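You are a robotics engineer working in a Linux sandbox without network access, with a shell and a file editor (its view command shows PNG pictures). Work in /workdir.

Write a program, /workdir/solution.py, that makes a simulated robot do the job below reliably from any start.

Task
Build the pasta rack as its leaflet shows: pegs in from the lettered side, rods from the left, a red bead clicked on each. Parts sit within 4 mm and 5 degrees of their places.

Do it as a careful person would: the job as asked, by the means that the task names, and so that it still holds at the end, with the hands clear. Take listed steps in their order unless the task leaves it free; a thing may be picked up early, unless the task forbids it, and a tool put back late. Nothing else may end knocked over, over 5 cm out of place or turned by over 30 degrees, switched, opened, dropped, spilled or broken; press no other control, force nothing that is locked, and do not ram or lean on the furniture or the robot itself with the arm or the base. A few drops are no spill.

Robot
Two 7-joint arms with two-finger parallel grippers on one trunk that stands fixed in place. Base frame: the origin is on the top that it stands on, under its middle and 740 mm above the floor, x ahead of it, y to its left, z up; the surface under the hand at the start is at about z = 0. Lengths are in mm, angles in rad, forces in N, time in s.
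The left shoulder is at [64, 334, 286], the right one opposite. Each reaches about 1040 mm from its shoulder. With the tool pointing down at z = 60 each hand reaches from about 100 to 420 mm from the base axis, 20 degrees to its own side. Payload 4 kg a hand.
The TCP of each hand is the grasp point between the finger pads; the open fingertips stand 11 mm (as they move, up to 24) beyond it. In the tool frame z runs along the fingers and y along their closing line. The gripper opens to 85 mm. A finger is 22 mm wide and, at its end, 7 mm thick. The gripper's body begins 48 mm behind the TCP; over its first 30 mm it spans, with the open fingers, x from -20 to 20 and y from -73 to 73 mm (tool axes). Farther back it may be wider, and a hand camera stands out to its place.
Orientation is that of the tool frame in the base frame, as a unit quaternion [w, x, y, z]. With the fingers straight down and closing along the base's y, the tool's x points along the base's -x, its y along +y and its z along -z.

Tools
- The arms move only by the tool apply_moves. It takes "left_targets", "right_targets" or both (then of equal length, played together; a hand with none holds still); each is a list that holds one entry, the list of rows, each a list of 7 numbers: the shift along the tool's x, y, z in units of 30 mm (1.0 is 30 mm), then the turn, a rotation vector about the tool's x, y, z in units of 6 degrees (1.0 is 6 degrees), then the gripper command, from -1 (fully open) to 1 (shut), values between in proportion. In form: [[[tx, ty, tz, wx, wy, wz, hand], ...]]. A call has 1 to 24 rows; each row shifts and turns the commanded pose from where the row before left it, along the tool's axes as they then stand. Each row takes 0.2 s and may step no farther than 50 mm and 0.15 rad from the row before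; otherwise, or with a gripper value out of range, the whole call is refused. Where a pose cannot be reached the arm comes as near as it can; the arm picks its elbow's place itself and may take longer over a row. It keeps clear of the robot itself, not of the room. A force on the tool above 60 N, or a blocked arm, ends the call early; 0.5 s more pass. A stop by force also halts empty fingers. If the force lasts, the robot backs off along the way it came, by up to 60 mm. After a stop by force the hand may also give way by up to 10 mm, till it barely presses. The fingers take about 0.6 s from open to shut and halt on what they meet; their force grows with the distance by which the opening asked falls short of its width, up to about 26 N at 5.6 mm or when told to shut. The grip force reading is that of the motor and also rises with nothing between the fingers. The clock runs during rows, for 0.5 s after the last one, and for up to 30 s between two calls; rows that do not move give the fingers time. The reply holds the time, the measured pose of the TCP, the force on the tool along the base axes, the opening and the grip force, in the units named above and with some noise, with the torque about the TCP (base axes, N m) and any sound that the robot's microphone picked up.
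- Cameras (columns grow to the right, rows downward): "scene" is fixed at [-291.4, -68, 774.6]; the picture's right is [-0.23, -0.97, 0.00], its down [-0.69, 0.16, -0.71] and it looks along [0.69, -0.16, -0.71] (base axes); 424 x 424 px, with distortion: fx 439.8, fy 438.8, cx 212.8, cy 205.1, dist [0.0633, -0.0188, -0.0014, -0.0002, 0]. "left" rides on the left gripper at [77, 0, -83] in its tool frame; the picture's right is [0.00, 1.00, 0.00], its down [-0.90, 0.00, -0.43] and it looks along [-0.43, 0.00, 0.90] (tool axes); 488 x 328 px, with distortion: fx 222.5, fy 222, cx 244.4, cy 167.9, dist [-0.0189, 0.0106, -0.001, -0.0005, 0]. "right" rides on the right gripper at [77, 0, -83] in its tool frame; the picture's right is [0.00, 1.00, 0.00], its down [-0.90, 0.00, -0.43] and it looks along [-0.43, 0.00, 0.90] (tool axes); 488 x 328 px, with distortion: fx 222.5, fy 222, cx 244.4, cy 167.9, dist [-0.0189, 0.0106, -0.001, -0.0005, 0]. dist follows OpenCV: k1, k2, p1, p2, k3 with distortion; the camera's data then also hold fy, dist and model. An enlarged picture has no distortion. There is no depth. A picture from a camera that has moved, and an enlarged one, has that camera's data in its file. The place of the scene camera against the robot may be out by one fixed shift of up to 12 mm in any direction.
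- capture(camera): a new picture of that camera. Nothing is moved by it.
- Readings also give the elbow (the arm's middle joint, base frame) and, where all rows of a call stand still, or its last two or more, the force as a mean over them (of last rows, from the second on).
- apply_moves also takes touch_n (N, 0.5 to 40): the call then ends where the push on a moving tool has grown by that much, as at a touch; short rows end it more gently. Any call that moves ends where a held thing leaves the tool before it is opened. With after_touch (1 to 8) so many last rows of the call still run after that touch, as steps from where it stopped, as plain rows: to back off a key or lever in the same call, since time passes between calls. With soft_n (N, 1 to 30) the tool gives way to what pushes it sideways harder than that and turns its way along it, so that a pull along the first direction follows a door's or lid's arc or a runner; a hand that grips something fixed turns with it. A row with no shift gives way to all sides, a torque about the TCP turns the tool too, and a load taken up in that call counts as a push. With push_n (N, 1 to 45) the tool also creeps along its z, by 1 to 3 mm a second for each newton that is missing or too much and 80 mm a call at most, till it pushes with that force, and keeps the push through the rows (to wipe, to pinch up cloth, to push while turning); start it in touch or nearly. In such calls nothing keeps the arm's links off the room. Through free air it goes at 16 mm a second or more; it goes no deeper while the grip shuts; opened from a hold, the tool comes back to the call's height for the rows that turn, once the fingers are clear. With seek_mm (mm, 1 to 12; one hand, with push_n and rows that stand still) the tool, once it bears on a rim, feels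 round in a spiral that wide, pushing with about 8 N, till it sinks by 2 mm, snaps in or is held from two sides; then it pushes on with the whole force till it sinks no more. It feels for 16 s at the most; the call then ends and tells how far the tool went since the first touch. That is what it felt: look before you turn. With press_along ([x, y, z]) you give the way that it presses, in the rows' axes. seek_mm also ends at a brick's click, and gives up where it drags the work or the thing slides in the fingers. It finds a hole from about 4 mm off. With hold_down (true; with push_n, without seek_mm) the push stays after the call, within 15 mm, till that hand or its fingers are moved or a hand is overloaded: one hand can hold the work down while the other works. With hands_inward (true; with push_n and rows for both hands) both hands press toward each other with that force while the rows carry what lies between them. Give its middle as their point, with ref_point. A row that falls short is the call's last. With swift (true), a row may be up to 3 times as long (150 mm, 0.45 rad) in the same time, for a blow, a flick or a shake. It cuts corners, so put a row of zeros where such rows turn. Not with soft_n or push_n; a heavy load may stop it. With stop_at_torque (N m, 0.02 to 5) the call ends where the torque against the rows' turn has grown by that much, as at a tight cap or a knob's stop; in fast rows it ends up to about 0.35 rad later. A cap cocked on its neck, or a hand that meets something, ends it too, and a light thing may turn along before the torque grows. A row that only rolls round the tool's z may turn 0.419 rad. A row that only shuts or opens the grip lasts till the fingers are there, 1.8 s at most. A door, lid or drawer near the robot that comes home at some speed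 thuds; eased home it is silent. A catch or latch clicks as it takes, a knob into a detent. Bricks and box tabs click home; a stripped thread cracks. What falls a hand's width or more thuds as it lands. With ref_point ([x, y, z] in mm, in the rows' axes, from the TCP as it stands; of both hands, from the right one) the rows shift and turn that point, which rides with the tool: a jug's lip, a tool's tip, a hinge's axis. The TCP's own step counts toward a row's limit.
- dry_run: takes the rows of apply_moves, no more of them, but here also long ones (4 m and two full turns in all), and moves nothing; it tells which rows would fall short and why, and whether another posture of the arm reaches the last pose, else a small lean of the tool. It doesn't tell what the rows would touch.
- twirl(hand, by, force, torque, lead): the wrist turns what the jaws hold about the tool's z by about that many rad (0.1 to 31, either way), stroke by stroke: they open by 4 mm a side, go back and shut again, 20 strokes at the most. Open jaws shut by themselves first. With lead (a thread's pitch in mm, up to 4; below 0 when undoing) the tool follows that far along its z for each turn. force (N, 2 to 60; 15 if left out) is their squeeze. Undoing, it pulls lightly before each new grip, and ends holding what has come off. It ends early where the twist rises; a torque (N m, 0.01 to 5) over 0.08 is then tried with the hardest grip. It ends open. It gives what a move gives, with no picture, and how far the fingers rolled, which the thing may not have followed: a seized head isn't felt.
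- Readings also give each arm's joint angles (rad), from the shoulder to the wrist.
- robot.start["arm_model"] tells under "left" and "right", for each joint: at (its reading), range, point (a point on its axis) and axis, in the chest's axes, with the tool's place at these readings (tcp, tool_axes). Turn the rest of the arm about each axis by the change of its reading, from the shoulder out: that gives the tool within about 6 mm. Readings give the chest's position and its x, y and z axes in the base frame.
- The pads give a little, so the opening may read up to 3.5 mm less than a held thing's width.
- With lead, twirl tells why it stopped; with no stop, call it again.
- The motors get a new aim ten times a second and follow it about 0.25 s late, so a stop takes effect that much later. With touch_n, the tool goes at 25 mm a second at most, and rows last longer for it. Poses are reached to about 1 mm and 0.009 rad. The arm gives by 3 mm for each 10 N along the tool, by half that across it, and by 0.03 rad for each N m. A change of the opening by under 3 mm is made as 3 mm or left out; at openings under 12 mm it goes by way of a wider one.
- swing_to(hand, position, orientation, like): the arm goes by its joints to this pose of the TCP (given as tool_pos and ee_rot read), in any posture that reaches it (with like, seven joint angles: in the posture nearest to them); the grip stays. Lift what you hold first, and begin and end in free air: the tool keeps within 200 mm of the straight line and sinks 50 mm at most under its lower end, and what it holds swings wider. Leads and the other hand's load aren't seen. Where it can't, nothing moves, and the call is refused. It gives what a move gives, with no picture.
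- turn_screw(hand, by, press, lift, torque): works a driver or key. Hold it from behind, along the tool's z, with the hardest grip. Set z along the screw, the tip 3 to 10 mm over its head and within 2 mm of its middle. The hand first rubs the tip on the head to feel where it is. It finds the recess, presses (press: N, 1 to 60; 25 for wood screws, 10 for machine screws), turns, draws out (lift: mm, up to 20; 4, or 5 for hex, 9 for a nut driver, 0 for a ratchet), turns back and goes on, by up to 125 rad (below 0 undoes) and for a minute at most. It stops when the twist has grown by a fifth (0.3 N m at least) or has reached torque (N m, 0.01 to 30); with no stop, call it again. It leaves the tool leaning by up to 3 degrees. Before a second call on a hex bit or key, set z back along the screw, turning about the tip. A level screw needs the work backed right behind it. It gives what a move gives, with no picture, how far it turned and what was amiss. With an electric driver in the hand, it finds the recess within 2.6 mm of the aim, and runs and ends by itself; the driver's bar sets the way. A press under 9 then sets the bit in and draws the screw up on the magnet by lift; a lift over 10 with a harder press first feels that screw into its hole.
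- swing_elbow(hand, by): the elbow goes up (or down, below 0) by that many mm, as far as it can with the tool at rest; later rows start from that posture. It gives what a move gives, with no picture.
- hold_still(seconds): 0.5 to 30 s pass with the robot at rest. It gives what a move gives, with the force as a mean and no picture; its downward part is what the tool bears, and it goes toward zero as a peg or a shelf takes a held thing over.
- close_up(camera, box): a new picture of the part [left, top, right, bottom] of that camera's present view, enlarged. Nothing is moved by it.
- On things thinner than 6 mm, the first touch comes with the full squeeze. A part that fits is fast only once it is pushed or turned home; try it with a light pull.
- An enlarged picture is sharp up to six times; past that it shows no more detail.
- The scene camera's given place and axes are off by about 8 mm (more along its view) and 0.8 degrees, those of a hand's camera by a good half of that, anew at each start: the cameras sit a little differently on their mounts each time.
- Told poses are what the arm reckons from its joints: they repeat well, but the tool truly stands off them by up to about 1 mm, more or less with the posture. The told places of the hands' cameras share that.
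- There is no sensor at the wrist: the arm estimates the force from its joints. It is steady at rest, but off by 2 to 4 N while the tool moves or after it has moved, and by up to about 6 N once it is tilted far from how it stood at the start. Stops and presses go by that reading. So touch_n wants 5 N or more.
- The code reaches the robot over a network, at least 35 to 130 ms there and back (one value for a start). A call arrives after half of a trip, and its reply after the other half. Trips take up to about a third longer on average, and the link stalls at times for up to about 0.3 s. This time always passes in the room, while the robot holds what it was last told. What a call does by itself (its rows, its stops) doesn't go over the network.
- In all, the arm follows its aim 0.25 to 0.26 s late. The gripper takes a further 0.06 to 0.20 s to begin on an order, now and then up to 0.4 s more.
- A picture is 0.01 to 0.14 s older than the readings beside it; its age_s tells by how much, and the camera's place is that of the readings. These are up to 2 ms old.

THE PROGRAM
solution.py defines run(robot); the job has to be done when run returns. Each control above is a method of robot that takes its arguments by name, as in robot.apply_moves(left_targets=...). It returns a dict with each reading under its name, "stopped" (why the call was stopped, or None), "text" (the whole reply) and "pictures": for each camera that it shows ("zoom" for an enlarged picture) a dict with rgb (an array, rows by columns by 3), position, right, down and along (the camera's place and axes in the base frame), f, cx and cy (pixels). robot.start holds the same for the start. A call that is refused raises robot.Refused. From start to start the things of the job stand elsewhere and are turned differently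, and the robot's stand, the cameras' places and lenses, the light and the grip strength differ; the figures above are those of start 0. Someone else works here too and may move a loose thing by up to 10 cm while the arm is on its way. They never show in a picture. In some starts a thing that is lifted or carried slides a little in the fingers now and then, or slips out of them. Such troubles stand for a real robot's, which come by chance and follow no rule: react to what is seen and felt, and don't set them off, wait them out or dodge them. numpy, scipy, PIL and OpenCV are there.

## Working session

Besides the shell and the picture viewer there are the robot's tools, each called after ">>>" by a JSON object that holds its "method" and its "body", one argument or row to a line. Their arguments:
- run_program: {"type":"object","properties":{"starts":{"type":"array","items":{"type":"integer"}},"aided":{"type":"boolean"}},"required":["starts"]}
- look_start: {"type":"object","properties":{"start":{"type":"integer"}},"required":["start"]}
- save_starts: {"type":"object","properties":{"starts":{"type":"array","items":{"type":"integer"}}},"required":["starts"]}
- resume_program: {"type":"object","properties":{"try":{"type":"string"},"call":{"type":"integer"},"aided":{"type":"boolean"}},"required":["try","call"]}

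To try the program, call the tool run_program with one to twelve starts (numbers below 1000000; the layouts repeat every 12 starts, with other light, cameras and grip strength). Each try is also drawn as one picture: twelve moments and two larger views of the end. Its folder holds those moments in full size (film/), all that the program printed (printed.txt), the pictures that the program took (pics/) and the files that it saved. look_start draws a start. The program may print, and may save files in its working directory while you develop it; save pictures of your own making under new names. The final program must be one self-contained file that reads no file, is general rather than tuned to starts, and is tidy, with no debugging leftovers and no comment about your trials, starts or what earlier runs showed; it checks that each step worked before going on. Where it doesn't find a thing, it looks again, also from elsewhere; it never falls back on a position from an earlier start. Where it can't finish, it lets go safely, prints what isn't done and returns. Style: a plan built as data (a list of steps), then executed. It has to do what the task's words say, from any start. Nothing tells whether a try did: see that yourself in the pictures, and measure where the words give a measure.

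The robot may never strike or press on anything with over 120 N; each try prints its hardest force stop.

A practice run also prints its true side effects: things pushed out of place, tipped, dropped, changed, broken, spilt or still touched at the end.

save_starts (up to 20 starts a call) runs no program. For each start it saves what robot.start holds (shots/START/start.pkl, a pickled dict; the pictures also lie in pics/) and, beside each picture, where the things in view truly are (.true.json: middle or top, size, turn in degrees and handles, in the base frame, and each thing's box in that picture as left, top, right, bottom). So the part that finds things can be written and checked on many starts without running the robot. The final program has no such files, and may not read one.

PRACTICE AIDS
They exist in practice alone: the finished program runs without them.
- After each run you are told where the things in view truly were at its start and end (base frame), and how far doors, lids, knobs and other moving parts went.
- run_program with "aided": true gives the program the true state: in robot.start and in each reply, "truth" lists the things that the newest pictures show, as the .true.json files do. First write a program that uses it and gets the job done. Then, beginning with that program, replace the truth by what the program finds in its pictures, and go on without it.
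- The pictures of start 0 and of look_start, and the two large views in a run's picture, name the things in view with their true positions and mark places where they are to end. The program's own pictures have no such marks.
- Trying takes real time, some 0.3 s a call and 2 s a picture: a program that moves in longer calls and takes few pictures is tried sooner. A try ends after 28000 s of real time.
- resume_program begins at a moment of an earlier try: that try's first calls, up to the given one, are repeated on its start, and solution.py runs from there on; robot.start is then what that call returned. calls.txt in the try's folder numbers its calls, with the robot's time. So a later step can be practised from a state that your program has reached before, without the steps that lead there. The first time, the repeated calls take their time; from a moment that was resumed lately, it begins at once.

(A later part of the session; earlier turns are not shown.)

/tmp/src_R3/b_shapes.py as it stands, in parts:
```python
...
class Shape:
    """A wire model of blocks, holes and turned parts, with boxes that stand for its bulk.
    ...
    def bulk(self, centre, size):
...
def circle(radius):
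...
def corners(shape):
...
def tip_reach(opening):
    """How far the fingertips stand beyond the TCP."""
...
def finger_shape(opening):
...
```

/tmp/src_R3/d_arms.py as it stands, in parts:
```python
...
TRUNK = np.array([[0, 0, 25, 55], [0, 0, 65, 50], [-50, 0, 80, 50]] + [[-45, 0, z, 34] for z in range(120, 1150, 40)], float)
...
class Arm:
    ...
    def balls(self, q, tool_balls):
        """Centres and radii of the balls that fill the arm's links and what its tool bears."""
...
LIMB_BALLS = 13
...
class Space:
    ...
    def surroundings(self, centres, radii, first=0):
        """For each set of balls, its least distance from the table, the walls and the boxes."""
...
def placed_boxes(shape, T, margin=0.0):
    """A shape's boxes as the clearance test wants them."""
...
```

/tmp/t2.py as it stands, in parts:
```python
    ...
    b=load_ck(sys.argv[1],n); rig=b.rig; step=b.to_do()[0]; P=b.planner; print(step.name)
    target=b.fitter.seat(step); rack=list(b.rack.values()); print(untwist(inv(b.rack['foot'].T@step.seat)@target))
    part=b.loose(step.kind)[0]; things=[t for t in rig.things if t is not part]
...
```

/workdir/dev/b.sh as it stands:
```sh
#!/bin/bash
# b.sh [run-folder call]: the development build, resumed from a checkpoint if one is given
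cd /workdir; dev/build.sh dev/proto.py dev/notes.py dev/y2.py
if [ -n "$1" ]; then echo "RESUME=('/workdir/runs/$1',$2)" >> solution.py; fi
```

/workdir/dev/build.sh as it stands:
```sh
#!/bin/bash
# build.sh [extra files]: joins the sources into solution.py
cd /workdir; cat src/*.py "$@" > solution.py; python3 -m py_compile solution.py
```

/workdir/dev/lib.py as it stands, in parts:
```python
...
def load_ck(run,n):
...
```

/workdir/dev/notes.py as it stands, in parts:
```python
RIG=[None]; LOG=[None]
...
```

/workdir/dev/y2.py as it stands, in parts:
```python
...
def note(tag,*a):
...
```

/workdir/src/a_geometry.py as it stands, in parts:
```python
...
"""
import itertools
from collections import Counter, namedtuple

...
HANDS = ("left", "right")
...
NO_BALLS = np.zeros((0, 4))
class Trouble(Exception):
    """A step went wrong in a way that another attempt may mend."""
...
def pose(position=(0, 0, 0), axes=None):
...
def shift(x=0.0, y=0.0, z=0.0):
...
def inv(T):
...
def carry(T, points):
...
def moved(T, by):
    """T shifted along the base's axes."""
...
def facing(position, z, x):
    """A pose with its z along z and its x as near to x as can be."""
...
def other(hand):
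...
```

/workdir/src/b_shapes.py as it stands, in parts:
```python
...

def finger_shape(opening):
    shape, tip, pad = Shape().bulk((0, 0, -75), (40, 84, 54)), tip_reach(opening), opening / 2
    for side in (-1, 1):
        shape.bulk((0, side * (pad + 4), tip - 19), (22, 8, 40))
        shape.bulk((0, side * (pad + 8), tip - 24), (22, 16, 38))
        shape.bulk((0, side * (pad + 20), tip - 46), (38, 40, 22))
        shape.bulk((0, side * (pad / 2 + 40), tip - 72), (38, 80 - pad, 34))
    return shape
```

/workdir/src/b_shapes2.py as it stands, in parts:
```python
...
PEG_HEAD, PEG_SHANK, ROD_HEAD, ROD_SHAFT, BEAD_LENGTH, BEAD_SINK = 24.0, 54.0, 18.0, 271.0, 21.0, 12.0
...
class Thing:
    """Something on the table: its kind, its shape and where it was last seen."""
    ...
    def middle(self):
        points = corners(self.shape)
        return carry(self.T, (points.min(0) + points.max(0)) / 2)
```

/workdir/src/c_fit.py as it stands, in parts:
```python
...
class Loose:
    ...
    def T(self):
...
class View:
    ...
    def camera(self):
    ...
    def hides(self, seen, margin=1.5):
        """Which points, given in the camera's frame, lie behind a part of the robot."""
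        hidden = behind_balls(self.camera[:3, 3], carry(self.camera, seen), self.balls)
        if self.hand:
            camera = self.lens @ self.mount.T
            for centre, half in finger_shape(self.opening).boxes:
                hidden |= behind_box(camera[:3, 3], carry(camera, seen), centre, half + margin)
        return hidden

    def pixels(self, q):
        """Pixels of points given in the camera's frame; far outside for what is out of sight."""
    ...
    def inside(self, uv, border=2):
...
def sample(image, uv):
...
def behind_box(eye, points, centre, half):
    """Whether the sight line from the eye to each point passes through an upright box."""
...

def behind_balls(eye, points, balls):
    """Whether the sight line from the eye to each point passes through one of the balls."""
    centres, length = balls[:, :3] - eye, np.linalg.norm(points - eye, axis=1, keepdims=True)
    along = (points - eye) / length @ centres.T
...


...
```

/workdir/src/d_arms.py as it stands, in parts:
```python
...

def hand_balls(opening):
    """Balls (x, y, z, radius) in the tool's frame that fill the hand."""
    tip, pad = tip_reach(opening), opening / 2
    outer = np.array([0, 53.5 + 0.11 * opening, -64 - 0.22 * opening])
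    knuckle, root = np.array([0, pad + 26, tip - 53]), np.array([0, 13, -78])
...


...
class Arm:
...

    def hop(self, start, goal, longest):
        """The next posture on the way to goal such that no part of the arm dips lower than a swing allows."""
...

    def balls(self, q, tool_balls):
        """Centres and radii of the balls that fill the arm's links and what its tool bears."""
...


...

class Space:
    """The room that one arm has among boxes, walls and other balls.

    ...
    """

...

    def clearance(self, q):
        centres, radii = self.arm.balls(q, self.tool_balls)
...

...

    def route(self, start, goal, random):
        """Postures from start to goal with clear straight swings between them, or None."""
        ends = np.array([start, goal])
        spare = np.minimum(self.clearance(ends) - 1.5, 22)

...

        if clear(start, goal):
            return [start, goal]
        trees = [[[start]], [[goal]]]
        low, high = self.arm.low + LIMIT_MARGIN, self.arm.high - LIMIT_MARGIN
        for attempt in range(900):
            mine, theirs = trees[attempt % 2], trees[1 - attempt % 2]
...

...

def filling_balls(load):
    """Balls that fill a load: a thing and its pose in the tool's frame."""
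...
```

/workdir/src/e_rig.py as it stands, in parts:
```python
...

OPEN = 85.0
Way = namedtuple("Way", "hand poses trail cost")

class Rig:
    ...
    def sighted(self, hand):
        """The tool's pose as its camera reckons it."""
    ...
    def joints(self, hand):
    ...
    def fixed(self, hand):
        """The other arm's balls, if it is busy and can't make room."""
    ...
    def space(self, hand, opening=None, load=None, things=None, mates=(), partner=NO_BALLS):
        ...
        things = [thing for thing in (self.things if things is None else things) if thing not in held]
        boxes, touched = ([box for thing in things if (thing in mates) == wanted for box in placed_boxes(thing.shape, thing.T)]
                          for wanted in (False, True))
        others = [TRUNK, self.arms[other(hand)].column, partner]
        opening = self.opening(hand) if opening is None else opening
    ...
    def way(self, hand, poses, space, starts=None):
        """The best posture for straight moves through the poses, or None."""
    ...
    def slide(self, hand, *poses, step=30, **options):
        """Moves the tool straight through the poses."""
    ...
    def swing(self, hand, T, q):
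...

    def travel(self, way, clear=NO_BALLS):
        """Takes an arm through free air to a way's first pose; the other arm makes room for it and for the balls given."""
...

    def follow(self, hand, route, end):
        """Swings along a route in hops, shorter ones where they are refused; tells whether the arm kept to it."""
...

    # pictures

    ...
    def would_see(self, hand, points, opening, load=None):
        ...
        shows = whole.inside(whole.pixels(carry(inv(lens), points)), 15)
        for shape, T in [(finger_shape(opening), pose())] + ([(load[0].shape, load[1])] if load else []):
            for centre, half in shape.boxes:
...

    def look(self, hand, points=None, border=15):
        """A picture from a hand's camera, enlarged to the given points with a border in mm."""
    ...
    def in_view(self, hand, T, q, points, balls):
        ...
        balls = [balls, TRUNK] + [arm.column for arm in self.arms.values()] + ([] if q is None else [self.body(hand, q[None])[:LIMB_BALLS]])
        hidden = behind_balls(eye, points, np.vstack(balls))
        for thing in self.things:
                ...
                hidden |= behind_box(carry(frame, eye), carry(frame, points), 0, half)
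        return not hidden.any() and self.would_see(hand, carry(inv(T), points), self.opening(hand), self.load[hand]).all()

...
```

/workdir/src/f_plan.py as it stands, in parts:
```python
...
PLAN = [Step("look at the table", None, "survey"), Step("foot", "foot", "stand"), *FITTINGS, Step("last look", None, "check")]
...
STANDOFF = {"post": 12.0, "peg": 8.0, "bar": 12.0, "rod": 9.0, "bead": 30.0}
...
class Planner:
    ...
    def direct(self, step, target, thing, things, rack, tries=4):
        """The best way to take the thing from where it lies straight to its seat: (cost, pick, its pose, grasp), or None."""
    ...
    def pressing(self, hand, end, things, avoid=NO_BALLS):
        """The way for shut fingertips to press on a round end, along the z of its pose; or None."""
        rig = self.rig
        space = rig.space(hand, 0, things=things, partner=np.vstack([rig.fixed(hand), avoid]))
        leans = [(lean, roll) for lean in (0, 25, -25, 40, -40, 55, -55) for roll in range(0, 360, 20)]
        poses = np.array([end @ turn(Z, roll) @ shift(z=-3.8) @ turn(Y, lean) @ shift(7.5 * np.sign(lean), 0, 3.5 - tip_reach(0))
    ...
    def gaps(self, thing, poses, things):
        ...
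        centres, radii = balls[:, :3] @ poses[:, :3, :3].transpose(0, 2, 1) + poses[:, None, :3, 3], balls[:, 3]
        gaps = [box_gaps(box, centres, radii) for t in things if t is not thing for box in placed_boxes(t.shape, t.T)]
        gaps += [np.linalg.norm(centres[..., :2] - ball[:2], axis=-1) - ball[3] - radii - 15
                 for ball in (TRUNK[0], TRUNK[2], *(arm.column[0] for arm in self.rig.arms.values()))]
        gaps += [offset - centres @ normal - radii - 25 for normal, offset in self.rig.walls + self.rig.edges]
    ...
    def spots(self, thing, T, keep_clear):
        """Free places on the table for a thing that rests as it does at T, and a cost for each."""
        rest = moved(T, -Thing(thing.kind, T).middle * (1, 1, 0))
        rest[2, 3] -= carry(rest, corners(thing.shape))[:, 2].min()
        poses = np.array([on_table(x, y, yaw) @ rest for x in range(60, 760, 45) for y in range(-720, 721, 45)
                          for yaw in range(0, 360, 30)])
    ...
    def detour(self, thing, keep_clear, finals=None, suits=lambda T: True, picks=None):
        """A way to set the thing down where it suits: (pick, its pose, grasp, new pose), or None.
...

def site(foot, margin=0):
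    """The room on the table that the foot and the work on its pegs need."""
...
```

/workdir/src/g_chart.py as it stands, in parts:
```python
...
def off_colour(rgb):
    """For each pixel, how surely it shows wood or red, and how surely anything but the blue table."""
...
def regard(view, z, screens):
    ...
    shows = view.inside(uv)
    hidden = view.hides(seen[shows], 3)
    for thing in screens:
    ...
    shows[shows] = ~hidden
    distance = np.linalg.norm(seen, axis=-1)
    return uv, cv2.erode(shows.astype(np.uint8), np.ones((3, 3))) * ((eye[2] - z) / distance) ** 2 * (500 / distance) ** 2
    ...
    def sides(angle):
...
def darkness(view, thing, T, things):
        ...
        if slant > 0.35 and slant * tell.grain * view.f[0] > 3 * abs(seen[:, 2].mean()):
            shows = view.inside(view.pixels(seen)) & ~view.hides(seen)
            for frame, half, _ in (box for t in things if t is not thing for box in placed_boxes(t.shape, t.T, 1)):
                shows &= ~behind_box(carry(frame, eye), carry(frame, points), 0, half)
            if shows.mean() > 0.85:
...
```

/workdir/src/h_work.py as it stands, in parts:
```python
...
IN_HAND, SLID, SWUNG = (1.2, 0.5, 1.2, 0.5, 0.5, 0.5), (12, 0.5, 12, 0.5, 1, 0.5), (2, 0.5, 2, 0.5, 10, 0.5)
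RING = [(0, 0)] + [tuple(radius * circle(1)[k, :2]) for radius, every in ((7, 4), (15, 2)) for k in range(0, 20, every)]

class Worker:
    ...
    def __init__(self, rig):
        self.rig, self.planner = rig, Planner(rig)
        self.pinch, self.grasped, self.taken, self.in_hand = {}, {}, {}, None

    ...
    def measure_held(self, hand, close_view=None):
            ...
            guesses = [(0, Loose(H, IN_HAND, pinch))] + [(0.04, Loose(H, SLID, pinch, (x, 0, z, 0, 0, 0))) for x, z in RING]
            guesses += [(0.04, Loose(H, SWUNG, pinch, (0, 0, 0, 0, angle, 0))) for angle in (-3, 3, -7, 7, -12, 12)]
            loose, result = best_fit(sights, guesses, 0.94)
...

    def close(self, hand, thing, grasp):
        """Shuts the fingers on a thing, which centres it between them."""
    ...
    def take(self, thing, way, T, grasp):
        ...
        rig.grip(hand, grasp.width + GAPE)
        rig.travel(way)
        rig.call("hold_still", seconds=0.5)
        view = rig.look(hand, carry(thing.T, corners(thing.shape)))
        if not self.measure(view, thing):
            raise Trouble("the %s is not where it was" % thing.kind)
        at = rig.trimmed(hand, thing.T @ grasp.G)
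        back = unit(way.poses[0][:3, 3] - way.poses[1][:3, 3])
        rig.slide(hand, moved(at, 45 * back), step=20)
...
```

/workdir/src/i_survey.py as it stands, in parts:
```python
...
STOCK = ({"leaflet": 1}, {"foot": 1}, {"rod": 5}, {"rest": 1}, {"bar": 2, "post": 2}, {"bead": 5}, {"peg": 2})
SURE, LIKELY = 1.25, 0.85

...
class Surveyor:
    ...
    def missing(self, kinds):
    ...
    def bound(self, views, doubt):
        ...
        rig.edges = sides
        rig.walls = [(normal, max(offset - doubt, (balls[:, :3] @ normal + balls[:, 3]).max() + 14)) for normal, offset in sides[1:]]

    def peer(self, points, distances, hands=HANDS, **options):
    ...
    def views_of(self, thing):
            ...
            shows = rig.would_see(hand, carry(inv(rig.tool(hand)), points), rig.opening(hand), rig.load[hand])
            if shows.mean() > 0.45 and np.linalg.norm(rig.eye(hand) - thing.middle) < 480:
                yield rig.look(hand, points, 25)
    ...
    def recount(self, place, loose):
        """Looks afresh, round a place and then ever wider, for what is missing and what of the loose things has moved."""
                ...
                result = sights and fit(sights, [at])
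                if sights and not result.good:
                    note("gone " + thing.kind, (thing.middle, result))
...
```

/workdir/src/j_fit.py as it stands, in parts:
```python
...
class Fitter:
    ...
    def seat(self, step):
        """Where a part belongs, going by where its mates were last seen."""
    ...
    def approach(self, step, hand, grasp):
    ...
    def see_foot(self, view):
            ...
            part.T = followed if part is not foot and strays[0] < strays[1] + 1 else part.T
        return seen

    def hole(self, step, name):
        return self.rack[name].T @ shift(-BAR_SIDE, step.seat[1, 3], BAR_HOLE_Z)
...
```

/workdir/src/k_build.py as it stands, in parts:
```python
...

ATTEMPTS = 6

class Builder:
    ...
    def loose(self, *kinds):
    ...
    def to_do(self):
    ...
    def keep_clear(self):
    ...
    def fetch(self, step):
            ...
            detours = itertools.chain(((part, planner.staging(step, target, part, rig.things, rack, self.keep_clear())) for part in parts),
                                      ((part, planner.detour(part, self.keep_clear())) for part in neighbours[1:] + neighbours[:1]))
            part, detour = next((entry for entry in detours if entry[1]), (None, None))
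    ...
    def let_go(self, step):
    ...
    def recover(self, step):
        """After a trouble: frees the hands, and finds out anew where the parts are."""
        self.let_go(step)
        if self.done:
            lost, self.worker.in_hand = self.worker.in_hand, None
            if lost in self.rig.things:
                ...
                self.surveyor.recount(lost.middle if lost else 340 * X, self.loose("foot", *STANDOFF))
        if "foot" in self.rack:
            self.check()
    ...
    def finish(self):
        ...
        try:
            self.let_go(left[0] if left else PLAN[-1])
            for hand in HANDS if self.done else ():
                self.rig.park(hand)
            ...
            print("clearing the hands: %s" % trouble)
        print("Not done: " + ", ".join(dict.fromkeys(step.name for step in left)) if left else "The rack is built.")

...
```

View /tmp/m.png

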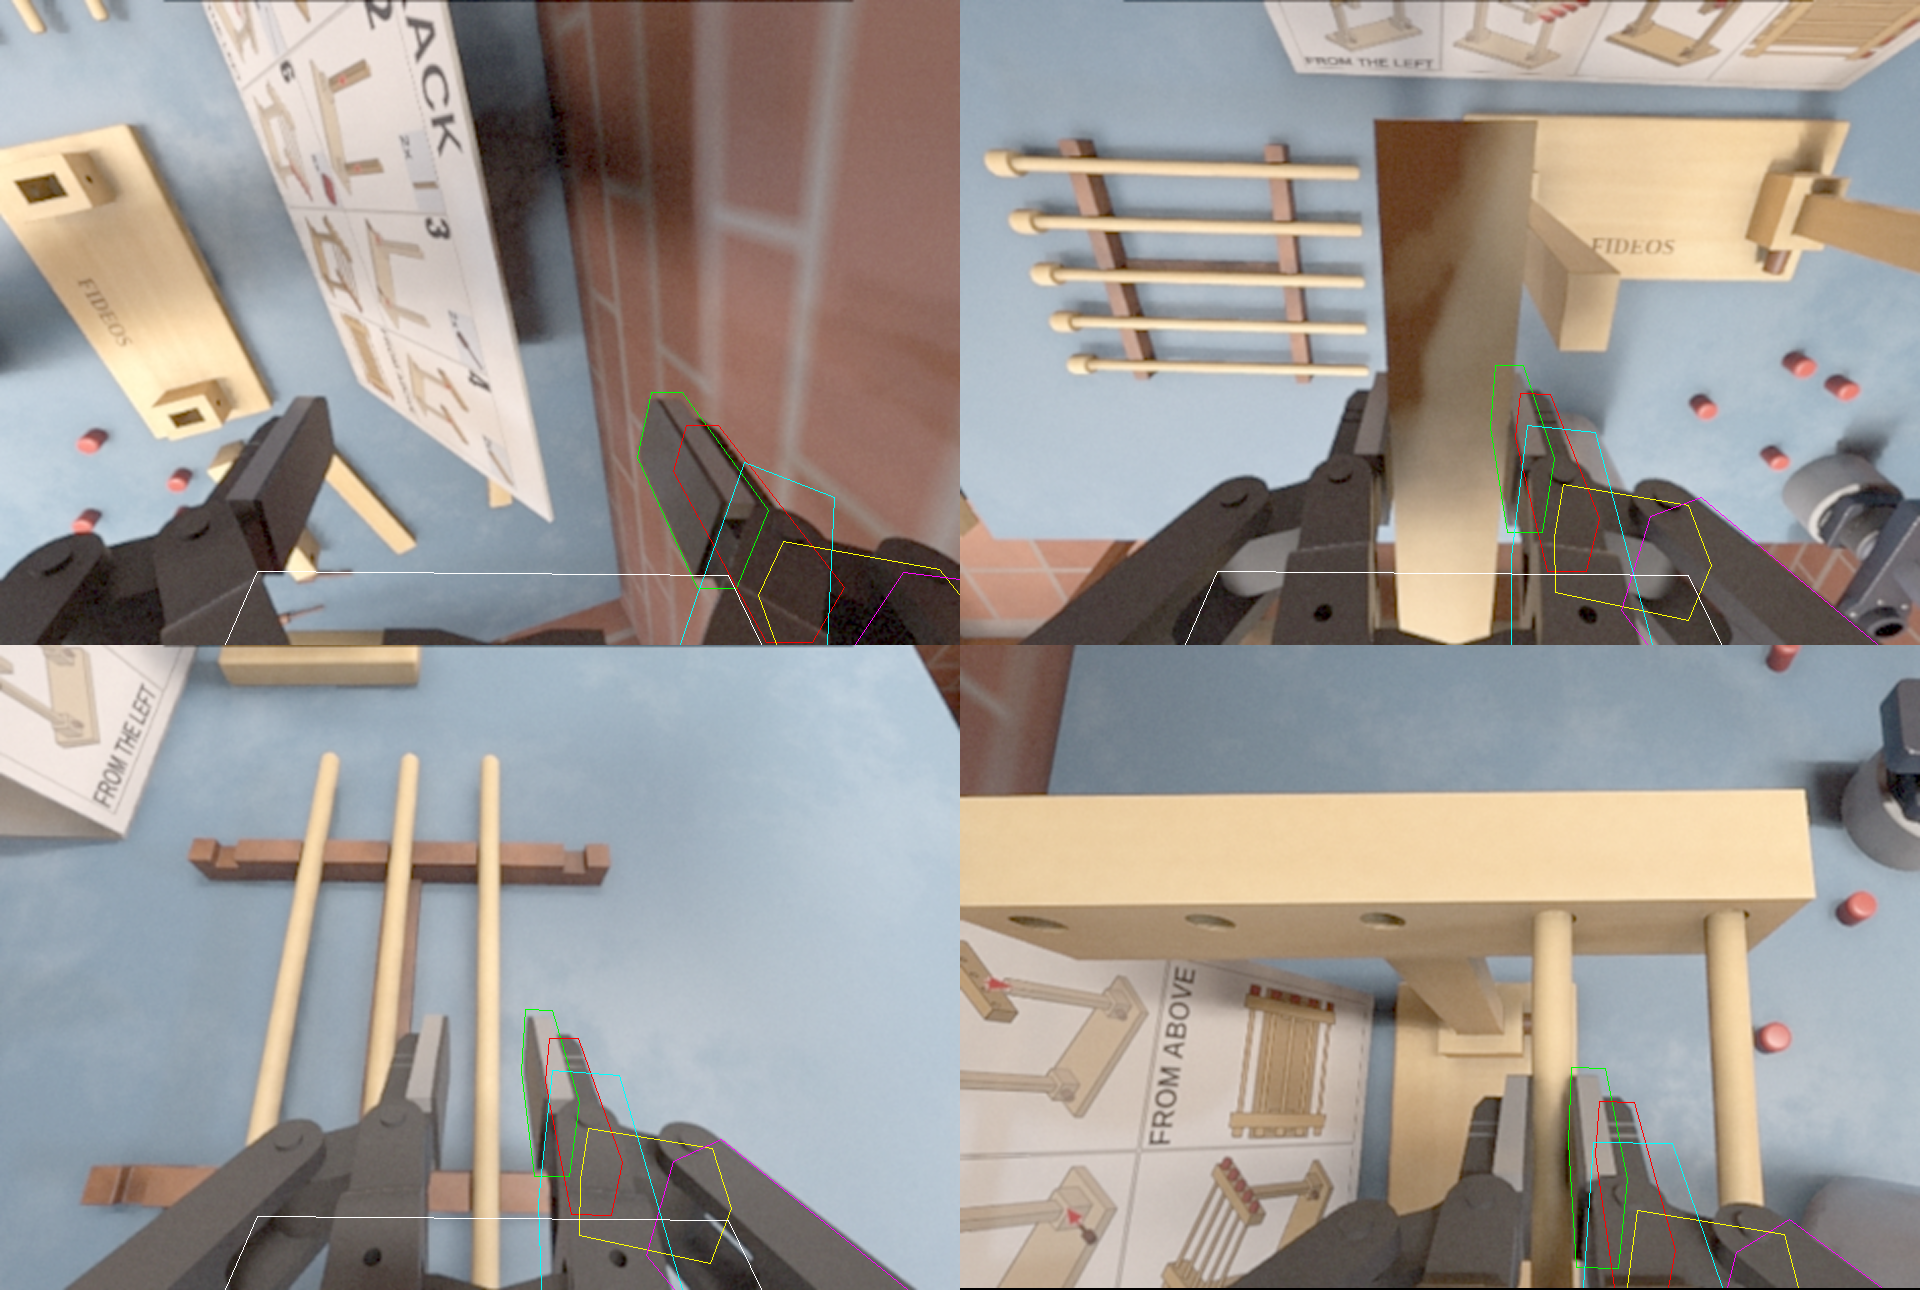

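```bash
cd /workdir && cat > dev/ed.py <<'EOF'
def rep(f,old,new,count=1):
    p='/workdir/src/'+f; s=open(p).read()
    assert s.count(old)>=1,('missing',f,old[:80]); assert count!=1 or s.count(old)==1,('ambiguous',f,old[:80])
    open(p,'w').write(s.replace(old,new))
def between(f,a,b,new):
    """replaces from the start of a up to the start of b (or the end)"""
    p='/workdir/src/'+f; s=open(p).read(); assert s.count(a)==1,('start',f,a,s.count(a)); i=s.index(a); j=s.index(b,i+len(a)) if b else len(s)
    open(p,'w').write(s[:i]+new+s[j:])
EOF
cat > /tmp/e1.py <<'EOF'
exec(open('/workdir/dev/ed.py').read())
rep('a_geometry.py','import itertools\n','import functools\nimport itertools\n')
between('b_shapes.py','def finger_shape',None,'''@functools.lru_cache
def finger_boxes(opening):
    """Placed boxes, in the tool's frame, for the pads, links and palm as the hand's camera sees them."""
    tip, pad = tip_reach(opening), opening / 2
    links = [((pad + 4, tip), (pad + 4, tip - 38), 22, 8), ((pad + 10, tip - 9), (pad + 10, tip - 50), 15, 8),
             ((pad + 8, tip - 47), (pad + 31, tip - 51), 15, 13), ((13, -78), (pad + 8, tip - 42), 36, 13),
             ((pad + 23, tip - 46), (53.5 + 0.11 * opening, -64 - 0.22 * opening), 26, 13)]
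    boxes = [(shift(z=78), np.array([22, 30, 22]))]
    for (*ends, width, thickness), side in itertools.product(links, (1, -1)):
        a, b = (np.array([0, side * y, z]) for y, z in ends)
        boxes.append((inv(facing((a + b) / 2, b - a, X)), np.array([width, thickness, np.linalg.norm(b - a)]) / 2))
    return boxes
''')
rep('b_shapes2.py','''        return carry(self.T, (points.min(0) + points.max(0)) / 2)''','''        return carry(self.T, (points.min(0) + points.max(0)) / 2)

    @property
    def bottom(self):
        """The height of its lowest point."""
        rims = [radius * circle(10) + z * Z for radius, *ends in self.shape.rounds for z in ends]
        return carry(self.T, np.vstack(rims) if rims else corners(self.shape))[:, 2].min()''')
rep('c_fit.py','''            for centre, half in finger_shape(self.opening).boxes:
                hidden |= behind_box(camera[:3, 3], carry(camera, seen), centre, half + margin)
''','''            hidden |= behind_boxes(camera[:3, 3], carry(camera, seen), finger_boxes(self.opening), margin)
''')
rep('c_fit.py','''def behind_balls(''','''def behind_boxes(eye, points, boxes, margin=0.0):
    """Whether the sight line from the eye to each point passes through one of the placed boxes."""
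    hidden = np.zeros(len(points), bool)
    for frame, half, *_ in boxes:
        hidden |= behind_box(carry(frame, eye), carry(frame, points), 0, half + margin)
    return hidden


def behind_balls(''')
between('d_arms.py','TRUNK = ','\n\n\ndef hand_balls','''TRUNK = np.array([(0, 0, 25, 55), (-75, 0, 80, 40), (-35, 0, 75, 35), (0, 0, 65, 45), (35, 0, 78, 30), (62, 0, 78, 30)]
                 + [(20 - 0.22 * z, 0, z, 24 + 0.02 * z) for z in range(110, 1300, 40)], float)
BEHIND_TRUNK = np.array([(-130 - 0.22 * z, 0, z, 150) for z in range(0, 1300, 160)], float)
BERTH = 55.0''')
between('d_arms.py','    def hop(','    def balls(','')
between('d_arms.py','    def clearance(','    def follow(','''    def gaps(self, q):
        """For each posture, its distance from the things and from its own arm, and that from the rest of the robot."""
        centres, radii = self.arm.balls(q, self.tool_balls)
        own = np.linalg.norm(centres[:, LIMB_BALLS:, None] - centres[:, None, :8], axis=-1) - radii[:8]
        near = np.min([self.surroundings(centres, radii), (own.min(2) - radii[LIMB_BALLS:]).min(1),
                       ball_gaps(centres[:, 8:], radii[8:], self.arm.column).min(1) - 8], 0)
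        return np.column_stack([near, ball_gaps(centres, radii, self.others).min(1) - 14])

    def clearance(self, q):
        return np.minimum(self.gaps(q).min(1), 30)

    def hop(self, start, goal, longest):
        """The next posture on the way to goal: a swing may not dip far, and must be short near the rest of the robot."""
        for count in range(int(np.abs(goal - start).max() / longest) + 1, 50):
            q = np.linspace(start, start + (goal - start) / count, 9)
            tool, limbs = self.arm.tool(q)[:, 2, 3], self.arm.balls(q, NO_BALLS)[0][:, 6:, 2].min(1)
            ends = min(tool[0], tool[-1])
            roomy = np.abs(q[-1] - start).max() < 0.12 or self.gaps(q)[:, 1].min() > BERTH - 10
            if roomy and tool.min() > ends - 25 and limbs.min() > min(ends + 5, limbs[0] - 30):
                break
        return goal if count == 1 else q[-1]

''')
rep('d_arms.py','''class Space:''','''def ball_gaps(centres, radii, balls):
    """How far each ball stays from the nearest of some others."""
    square = (centres ** 2).sum(-1)[..., None] - 2 * centres @ balls[:, :3].T + (balls[:, :3] ** 2).sum(-1)
    return (np.sqrt(np.maximum(square, 0)) - balls[:, 3]).min(-1, initial=np.inf) - radii


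class Space:''')
rep('d_arms.py','def route(self, start, goal, random):','def route(self, start, goal, random, berth=BERTH):')
between('d_arms.py','        ends = np.array([start, goal])\n','        if clear(start, goal)','''        ends, margins = np.array([start, goal]), (22, berth)
        spare = np.minimum(self.gaps(ends) - 1.5, margins)

        def clear(a, b):
            q = np.linspace(a, b, int(np.abs(b - a).max() / 0.035) + 2)
            away = np.abs(q[:, None] - ends).max(2, keepdims=True)
            needed = np.minimum((spare + 60 * np.maximum(away - 0.05, 0)).min(1), margins)
            return all((self.gaps(q[k::4]) >= needed[k::4]).all() for k in (2, 0, 1, 3) if len(q) > k)

''')
rep('d_arms.py','for attempt in range(900):','for attempt in range(700):')
rep('e_rig.py','''        others = [TRUNK, self.arms[other(hand)].column, partner]''','''        column = self.arms[other(hand)].column
        others = [TRUNK, BEHIND_TRUNK, column, column[-1] + (0, 0, 45, -5), partner]''')
between('e_rig.py','    def travel(','    # pictures','''    def crowding(self, hand, q, balls):
        """How much an arm, in a posture, is in the way of the balls."""
        body = self.body(hand, q[None])
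        gaps = ball_gaps(body[:, :3], body[:, 3], balls)
        return np.maximum(BERTH + 15 - gaps[2:], 0).max() + 10 * np.maximum(15 - gaps, 0).max()

    def travel(self, way, clear=NO_BALLS):
        """Takes an arm through free air to a way's first pose; the other arm makes room for it and for the balls given."""
        hand, partner, route = way.hand, other(way.hand), None
        if partner not in self.busy:
            route = self.space(hand, load=self.load[hand]).route(self.joints(hand), way.trail[0], self.random)
            swept = [np.linspace(a, b, int(np.abs(b - a).max() / 0.12) + 2) for a, b in zip(route or [], (route or [])[1:])]
            needed = np.vstack([self.body(hand, way.trail[::2]), clear])
            self.park(partner, needed, self.body(hand, np.vstack(swept)) if swept else NO_BALLS)
        if not self.reach(hand, way.trail[0], way.poses[0], route):
            raise Trouble("no clear route for the %s arm" % hand)

    def park(self, hand, needed=None, wanted=NO_BALLS):
        """Puts an arm up, out of the way of the needed balls and, if it can be, of the wanted ones; unless it is so already."""
        arm, now = self.arms[hand], self.joints(hand)
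        choices = np.array([(a, b * sign, 0 if sign > 0 else np.sign(now[2]) * 2.8, c, now[4] / 2, d, now[6])
                            for a in np.linspace(-2.8, 2.8, 15) for b in (-0.6, -0.3, 0.15, 0.5) for sign in (1, -1)
                            for c in (0.9, 1.5) for d in (1.2, -1.2)])
        space = self.space(hand, load=self.load[hand], partner=self.body(other(hand)))

        def cost(q):
            crowding = 0 if needed is None else self.crowding(hand, q, needed) + min(self.crowding(hand, q, wanted), 60)
            return crowding / 6 + np.abs(q - now).max() + 0.3 * np.abs(q - now).sum()

        if needed is None or cost(now) > 1:
            choices = choices[(space.clearance(choices) > 29) & (arm.tool(choices)[:, 2, 3] > 400)]
            for q in sorted([*choices] + [now] * (needed is not None), key=cost)[:6]:
                if q is now or self.reach(hand, q, arm.tool(q[None])[0]):
                    return
            raise Trouble("no place to rest the %s arm" % hand)

    def reach(self, hand, q, end, route=None):
        """Brings an arm to a posture, by the given route if that is clear; tells whether it got there."""
        for berth in (BERTH, 20, 20):
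            space = self.space(hand, load=self.load[hand], partner=self.body(other(hand)))
            route = space.route(self.joints(hand), q, self.random, berth, route)
            if route and self.follow(hand, route, end, space):
                return True
            route = None
        return False

    def follow(self, hand, route, end, space):
        """Swings along a route in hops, shorter ones where they are refused; tells whether the arm kept to it."""
        arm, now, longest = self.arms[hand], route[0], LONGEST_HOP
        for corner in route[1:]:
            while now is not corner:
                q = space.hop(now, corner, longest)
                try:
                    stopped = self.swing(hand, end if q is route[-1] else arm.tool(q[None])[0], q)
                except self.robot.Refused:
                    note("refused", self, hand, q)
                    longest = min(np.abs(q - now).max() / 1.9, 0.25)
                    if longest < 0.03:
                        return False
                    continue
                if stopped:
                    raise Trouble("the %s arm was stopped on its way: %s" % (hand, stopped))
                if np.abs(self.joints(hand) - q).max() > 0.25: note("astray", self, hand, q)
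                if np.abs(self.joints(hand) - q).max() > 0.5:
                    return False
                now, longest = q, min(1.3 * longest, LONGEST_HOP)
        return True

''')
rep('e_rig.py','OPEN = 85.0\n','OPEN, LONGEST_HOP = 85.0, 0.9\n')
rep('d_arms.py','def route(self, start, goal, random, berth=BERTH):','def route(self, start, goal, random, berth=BERTH, known=None):')
rep('d_arms.py','''        if clear(start, goal):
            return [start, goal]
''','''        for way in ([start, goal], known):
            if way and all(clear(a, b) for a, b in zip(way, way[1:])):
                return way
''')
between('e_rig.py','        for shape, T in [(finger_shape','    def look(','''        boxes = finger_boxes(opening) + (placed_boxes(load[0].shape, load[1]) if load else [])
        return shows & ~behind_boxes(lens[:3, 3], points, boxes, 1.5)

''')
between('e_rig.py','        hidden = behind_balls(eye, points, np.vstack(balls))','        return not hidden.any()','''        hidden = behind_balls(eye, points, np.vstack(balls)) | behind_boxes(eye, points, boxes_of(t for t in self.things if t.kind == "leaflet"))
''')
rep('d_arms.py','def filling_balls(','''def boxes_of(things):
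    return [box for thing in things for box in placed_boxes(thing.shape, thing.T)]


def filling_balls(''')
between('e_rig.py','        boxes, touched = (','        column = self','''        boxes, touched = (boxes_of(thing for thing in things if (thing in mates) == wanted) for wanted in (False, True))
''')
between('g_chart.py','    hidden = view.hides(seen[shows], 3)','    distance = np','''    shows[shows] = ~view.hides(seen[shows], 3) & ~behind_boxes(eye, points[shows], boxes_of(screens), 3)
''')
between('g_chart.py','            shows = view.inside(view.pixels(seen)) & ~view.hides(seen)\n            for','            if shows.mean()','''            shows = view.inside(view.pixels(seen)) & ~view.hides(seen)
            shows &= ~behind_boxes(eye, points, boxes_of(t for t in things if t is not thing), 1)
''')
rep('f_plan.py','''        rest = moved(T, -Thing(thing.kind, T).middle * (1, 1, 0))
        rest[2, 3] -= carry(rest, corners(thing.shape))[:, 2].min()
''','''        rest = moved(T, -np.r_[Thing(thing.kind, T).middle[:2], Thing(thing.kind, T).bottom])
''')
rep('f_plan.py','for t in things if t is not thing for box in placed_boxes(t.shape, t.T)]','for box in boxes_of(t for t in things if t is not thing)]')
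rep('f_plan.py','for ball in (TRUNK[0], TRUNK[2], *','for ball in (*TRUNK[:6], *')
rep('f_plan.py','''        space = rig.space(hand, 0, things=things, partner=np.vstack([rig.fixed(hand), avoid]))''','''        things = [t for t in things if t.kind != "rod" or np.linalg.norm(carry(t.T, -ROD_HEAD * Z) - end[:3, 3]) > 20]
        space = rig.space(hand, 0, things=things, partner=np.vstack([rig.fixed(hand), avoid]))''')
rep('i_survey.py','''for normal, offset in sides[1:]]''','''for normal, offset in sides[1:]]
        rig.walls.append((-X, BACK))''')
rep('i_survey.py','SURE, LIKELY = 1.25, 0.85','SURE, LIKELY, BACK = 1.25, 0.85, 480.0')
rep('i_survey.py','if sights and not result.good:','if sights and result.count >= 20 and not result.good:')
rep('j_fit.py','''        return seen

    def back_out''','''        if seen and step.kind in ("peg", "bead") or step.action == "feed":
            part.T = seat @ shift(z=np.clip((inv(seat) @ part.T)[2, 3], -2, 2))
        return seen

    def back_out''')
# unknown things
rep('h_work.py','''self.pinch, self.grasped, self.taken, self.in_hand = {}, {}, {}, None''','''self.pinch, self.grasped, self.taken, self.in_hand, self.alarms = {}, {}, {}, None, []''')
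rep('h_work.py','''    def close(self,''','''    def mind_ground(self, hand, place, radius=130):
        """Looks for anything unknown on the table round a place, and marks it as an obstacle."""
        rig, view = self.rig, self.rig.look(hand)
        points = np.array([(*(place[:2] + step), 8) for step in itertools.product(np.arange(-radius, radius, 4), repeat=2)])
        points = points[np.all([points @ normal < offset - 25 for normal, offset in rig.edges], 0)]
        seen, held = carry(inv(view.camera), points), {entry[0]: rig.sighted(h) @ entry[1] for h, entry in rig.load.items() if entry}
        boxes = [box for t in rig.things for box in placed_boxes(t.shape, held.get(t, t.T), 25 if t.kind == "leaflet" else 9)]
        odd = view.inside(view.pixels(seen), 5) & (sample(off_colour(view.rgb), view.pixels(seen))[:, 0] > 0.7)
        odd = points[odd & ~view.hides(seen, 4) & ~behind_boxes(view.camera[:3, 3], points, boxes)]
        for alarm in self.alarms:
            odd = odd[~behind_boxes(alarm.T[:3, 3] + 1e5 * Z, odd, boxes_of([alarm]))]
        note("ground", (len(odd), odd.mean(0).round() if len(odd) else ""))
        if len(odd) > 12:
            shape = Shape()
            for cell in np.unique(np.round(odd[:, :2] / 30) * 30, axis=0):
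                shape.bulk((*cell, 22), (40, 40, 44))
            self.alarms.append(Thing("unknown", pose(), shape))
            rig.things.append(self.alarms[-1])
            raise Trouble("something unknown lies in the hand's way")

    def close(self,''')
rep('h_work.py','''            raise Trouble("the %s is not where it was" % thing.kind)
        at =''','''            raise Trouble("the %s is not where it was" % thing.kind)
        self.mind_ground(hand, thing.middle)
        at =''')
rep('h_work.py','''        rig.travel(way)
        if not rig.slide(hand, moved(way.poses[1], 8 * Z)''','''        rig.travel(way)
        self.mind_ground(hand, Thing(thing.kind, spot).middle, 180)
        if not rig.slide(hand, moved(way.poses[1], 8 * Z)''')
rep('h_work.py','for angle in (-3, 3, -7, 7, -12, 12)]','for angle in SWINGS]')
rep('h_work.py','RING = [','SWINGS = [side * angle for angle in (3, 7, 12, 20, 30, 42, 55, 70, 90) for side in (-1, 1)]\nRING = [')
rep('j_fit.py','''        rig.travel(way)
        return way
''','''        rig.travel(way)
        if step.kind == "peg":
            self.worker.mind_ground(hand, way.poses[0][:3, 3])
        return way
''')
between('k_build.py','            lost, self.worker.in_hand = self','        if "foot" in self.rack:','''            lost = [thing for thing in rig.things if thing is self.worker.in_hand or thing.kind == "unknown"]
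            rig.things, self.worker.in_hand = [thing for thing in rig.things if thing not in lost], None
            if lost or any(self.surveyor.missing(kinds) for kinds in STOCK):
                self.surveyor.recount(lost[-1].middle if lost else 340 * X, self.loose("foot", *STANDOFF))
''')
rep('k_build.py','''        self.let_go(step)
        if self.done:''','''        rig = self.rig
        self.let_go(step)
        if self.done:''')
rep('k_build.py','((part, planner.detour(part, self.keep_clear())) for','((part, planner.detour(part, self.keep_clear() + [Thing(part.kind, part.T)])) for')
rep('k_build.py','ATTEMPTS = 6','ATTEMPTS = 8')
rep('f_plan.py','rack.values()' if False else 'def site(foot','def site(foot')
EOF
python3 /tmp/e1.py && dev/b.sh && grep -n "finger_shape\|\.hop(" src/*.py; export OMP_NUM_THREADS=1; python3 /tmp/t2.py 035_start7 663 | head -4
```

```text
src/e_rig.py:196:                q = space.hop(now, corner, longest)
bead 2
[-0.36 -1.14  1.89  1.06 -0.01 -0.  ]
140 Counter({('right', 15): 32, ('right', 27): 28, ('right', 47): 28, ('right', 55): 28, ('right', 38): 24})
140 [(np.float64(1.88), 'right', 15, np.float64(2.73)), (np.float64(1.88), 'right', 15, np.float64(3.47)), (np.float64(1.88), 'right', 15, np.float64(3.47)), (np.float64(1.88), 'right', 15, np.float64(2.73)), (np.float64(1.9), 'right', 15, np.float64(2.77)), (np.float64(1.9), 'right', 15, np.float64(3.52)), (np.float64(1.9), 'right', 15, np.float64(3.52)), (np.float64(1.9), 'right', 15, np.float64(2.77)), (np.float64(1.93), 'right', 27, np.float64(2.03)), (np.float64(1.93), 'right', 27, np.float64(2.9))]
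```

```bash
cd /workdir && python3 - <<'EOF'
exec(open('/workdir/dev/ed.py').read())
rep('h_work.py','self.mind_ground(hand, thing.middle)','self.mind_ground(hand, (thing.T @ grasp.G)[:3, 3])')
EOF
cat >> dev/lib.py <<'EOF'
class Fake:
    """kinematic stand-in for swings"""
    class Refused(Exception): pass
    def __init__(s,rig): s.rig=rig; s.start=rig.robot.start; s.n=0; s.travel=0; rig.robot=s; RIG[0]=None
    def set(s,hand,q):
        r=dict(s.rig.reading,stopped=None,text=''); T=s.rig.arms[hand].tool(np.array(q)[None])[0]; x,y,z,w=Rotation.from_matrix(T[:3,:3]).as_quat()
        s.travel+=np.abs(np.array(q)-s.rig.joints(hand)).max(); r[hand+'_joint angles']=list(q); r[hand+'_tool_pos']=T[:3,3]; r[hand+'_ee_rot']=[w,x,y,z]; s.n+=1; return r
    def swing_to(s,hand,position,orientation,like): return s.set(hand,like)
    def hold_still(s,seconds): return dict(s.rig.reading,stopped=None,text='')
EOF
cat > /tmp/t6.py <<'EOF'
exec(open('/workdir/dev/lib.py').read())
for run,n in (('035_start7',208),('035_start7',145),('035_start10',222),('035_start3',int(sorted(glob.glob('runs/035_start3/ck/*'))[-1][-8:-4])),('035_start7',663),('035_start7',357)):
    b=load_ck(run,n); rig=b.rig; F=Fake(rig); step=b.to_do()[0]; t0=time.time()
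    target=b.fitter.seat(step); rack=list(b.rack.values())
    found=[(*w,p) for p in b.loose(step.kind) for w in [b.planner.direct(step,target,p,rig.things,rack)] if w]
    if not found: print(run,n,'no direct'); continue
    _,way,T,grasp,part=min(found,key=lambda e:e[0]); t1=time.time()
    rig.travel(way); print(run,n,step.name,way.hand,'pick: hops',F.n,round(F.travel,1),'cpu %.1f %.1f'%(t1-t0,time.time()-t1),rig.joints(other(way.hand))); F.n=F.travel=0; t1=time.time()
    rig.reading=F.set(way.hand,way.trail[-1]); rig.load[way.hand]=(part,inv(grasp.G)); rig.reading[way.hand+'_grip_width']=grasp.width
    b.worker.mind_ground=lambda *a:0
    b.fitter.approach(step,way.hand,grasp); print('   fit: hops',F.n,round(F.travel,1),'cpu %.1f'%(time.time()-t1),rig.joints(other(way.hand)))
    for h in HANDS: rig.park(h); print('   parked',rig.joints(h),rig.tool(h)[:3,3].round())
EOF
export OMP_NUM_THREADS=1; python3 /tmp/t6.py
```

```text
035_start7 208 left peg left pick: hops 8 2.9 cpu 0.4 0.4 [ 0.   -0.6   0.    1.5  -0.26  1.2  -0.61]
   fit: hops 9 4.0 cpu 0.8 [ 0.   -0.6   0.    1.5  -0.26  1.2  -0.61]
   parked [-1.2   0.5   0.    0.9  -0.23  1.2  -1.44] [365. 930. 451.]
   parked [ 0.   -0.6   0.    1.5  -0.13  1.2  -0.61] [ 334. -292.  674.]
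035_start7 145 left peg left pick: hops 8 3.2 cpu 0.7 0.4 [-0.4  -0.6   0.    1.5  -0.72  1.2   2.09]
   fit: hops 8 4.1 cpu 0.9 [-0.4  -0.6   0.    1.5  -0.72  1.2   2.09]
   parked [-1.2   0.5   0.    0.9  -0.23  1.2   1.7 ] [365. 930. 451.]
   parked [-0.4  -0.6   0.    1.5  -0.36  1.2   2.09] [ 343. -338.  687.]
035_start10 222 left peg right pick: hops 1 0.7 cpu 0.6 0.0 [-0.47 -0.08  0.01  2.08 -0.52  1.46 -0.95]
   fit: hops 10 2.3 cpu 0.4 [-0.47 -0.08  0.01  2.08 -0.52  1.46 -0.95]Traceback (most recent call last):
  File "/tmp/t6.py", line 12, in <module>
    for h in HANDS: rig.park(h); print('   parked',rig.joints(h),rig.tool(h)[:3,3].round())
                    ~~~~~~~~^^^
  File "/workdir/src/e_rig.py", line 179, in park
    raise Trouble("no place to rest the %s arm" % hand)
Trouble: no place to rest the left arm
```

```bash
cd /workdir && cat > /tmp/t7.py <<'EOF'
exec(open('/workdir/dev/lib.py').read())
b=load_ck('035_start10',222); rig=b.rig; F=Fake(rig); step=b.to_do()[0]
target=b.fitter.seat(step); rack=list(b.rack.values())
found=[(*w,p) for p in b.loose(step.kind) for w in [b.planner.direct(step,target,p,rig.things,rack)] if w]
_,way,T,grasp,part=min(found,key=lambda e:e[0]); rig.travel(way)
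rig.reading=F.set(way.hand,way.trail[-1]); rig.load[way.hand]=(part,inv(grasp.G)); rig.reading[way.hand+'_grip_width']=grasp.width
b.worker.mind_ground=lambda *a:0
w=b.fitter.approach(step,way.hand,grasp)
print(rig.joints('right'),rig.tool('right')[:3,3],rig.tool('left')[:3,3])
sp=rig.space('left',partner=rig.body('right')); print(sp.gaps(rig.joints('left')[None]))
need=rig.body('right',w.trail[::2]); print(rig.crowding('left',rig.joints('left'),need))
bd=rig.body('left'); print(ball_gaps(bd[:,:3],bd[:,3],need)[:14],ball_gaps(bd[:,:3],bd[:,3],need).min())
EOF
export OMP_NUM_THREADS=1; python3 /tmp/t7.py
```

```text
[ 1.64  0.83 -0.    1.57  0.61  0.9   1.01] [160.99 182.23  59.4 ] [284.2 273.5 319.5]
[[84.67 10.76]]
0.0
[ 24.36  44.58  78.91 122.2  161.79 193.9  215.72 235.99 249.06 258.65 264.3  272.77 281.38 159.3 ] 24.359782447763052
```

```bash
cd /workdir && python3 - <<'EOF'
exec(open('/workdir/dev/ed.py').read())
rep('d_arms.py','''        return np.column_stack([near, ball_gaps(centres, radii, self.others).min(1) - 14])''','''        others = ball_gaps(centres, radii, self.others) - 14
        others[:, :2] *= SHOULDER_EASE
        return np.column_stack([near, others.min(1)])''')
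rep('d_arms.py','BERTH = 55.0','BERTH, SHOULDER_EASE = 55.0, 5.0')
rep('d_arms.py','random, berth=BERTH, known=None):','random, margins=(22, BERTH), known=None):')
rep('d_arms.py','''        ends, margins = np.array([start, goal]), (22, berth)''','''        ends = np.array([start, goal])''')
rep('e_rig.py','for berth in (BERTH, 20, 20):','for margins in ((22, BERTH), (22, 20), (12, 8)):')
rep('e_rig.py','self.random, berth, route)','self.random, margins, route)')
between('k_build.py','''        try:
            self.let_go(left''','''        print("Not done''','''        tasks = [lambda: self.let_go(left[0] if left else PLAN[-1])] + [lambda hand=hand: self.rig.park(hand) for hand in HANDS if self.done]
        for task in itertools.islice(tasks, 9):
            try:
                task()
            except Trouble as trouble:
                print("clearing the hands: %s" % trouble)
                tasks.append(task)
''')
EOF
dev/b.sh; export OMP_NUM_THREADS=1; python3 /tmp/t6.py | tail -16
```

```text
035_start10 222 left peg right pick: hops 1 0.7 cpu 0.7 0.0 [-0.47 -0.08  0.01  2.08 -0.52  1.46 -0.95]
   fit: hops 10 2.3 cpu 0.4 [-0.47 -0.08  0.01  2.08 -0.52  1.46 -0.95]
   parked [ 0.   -0.3   0.    1.5  -0.26  1.2  -0.95] [434. 254. 582.]
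   parked [1.6  0.15 0.   0.9  0.3  1.2  1.01] [128. 242. 675.]
035_start3 262 left peg left pick: hops 6 1.5 cpu 0.4 0.7 [ 0.   -0.3   0.    1.5  -0.1   1.2   1.75]
   fit: hops 9 2.2 cpu 0.8 [ 0.   -0.3   0.    1.5  -0.1   1.2   1.75]
   parked [ 1.2  -0.3   0.    1.5   0.24  1.2   1.41] [259.   6. 581.]
   parked [ 0.   -0.3   0.    1.5  -0.05  1.2   1.75] [ 438. -314.  574.]
035_start7 663 bead 2 right pick: hops 3 1.6 cpu 2.2 0.2 [-1.78  1.38 -1.19  1.58 -0.09  1.84  2.66]
   fit: hops 5 2.5 cpu 0.4 [-1.78  1.38 -1.19  1.58 -0.09  1.84  2.66]
   parked [-2.    0.5   0.    0.9  -0.05  1.2   2.66] [-205.  946.  444.]
   parked [ 0.4   0.15  0.    1.5  -0.82  1.2  -1.51] [413.  49. 472.]
035_start7 357 rod 1 left pick: hops 4 3.0 cpu 2.0 0.2 [ 0.25  0.01 -0.15  1.49  0.03  1.2  -1.44]
   fit: hops 2 0.6 cpu 0.1 [ 0.25  0.01 -0.15  1.49  0.03  1.2  -1.44]
   parked [-2.    0.5   0.    0.9  -0.02  1.2   2.62] [-213.  943.  444.]
   parked [ 0.4   0.15  0.    0.9   0.02  1.2  -1.44] [ 592. -109.  664.]
```

```bash
cd /workdir && python3 - <<'EOF'
exec(open('/workdir/dev/ed.py').read())
rep('k_build.py','''            except Trouble as trouble:
                print("%s: %s" % (step.name''','''            except (Trouble, self.rig.robot.Refused) as trouble:
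                print("%s: %s" % (step.name''')
rep('k_build.py','''            except Trouble as trouble:
                print("clearing''','''            except (Trouble, self.rig.robot.Refused) as trouble:
                print("clearing''')
EOF
dev/b.sh
```

```text
(no output)
```

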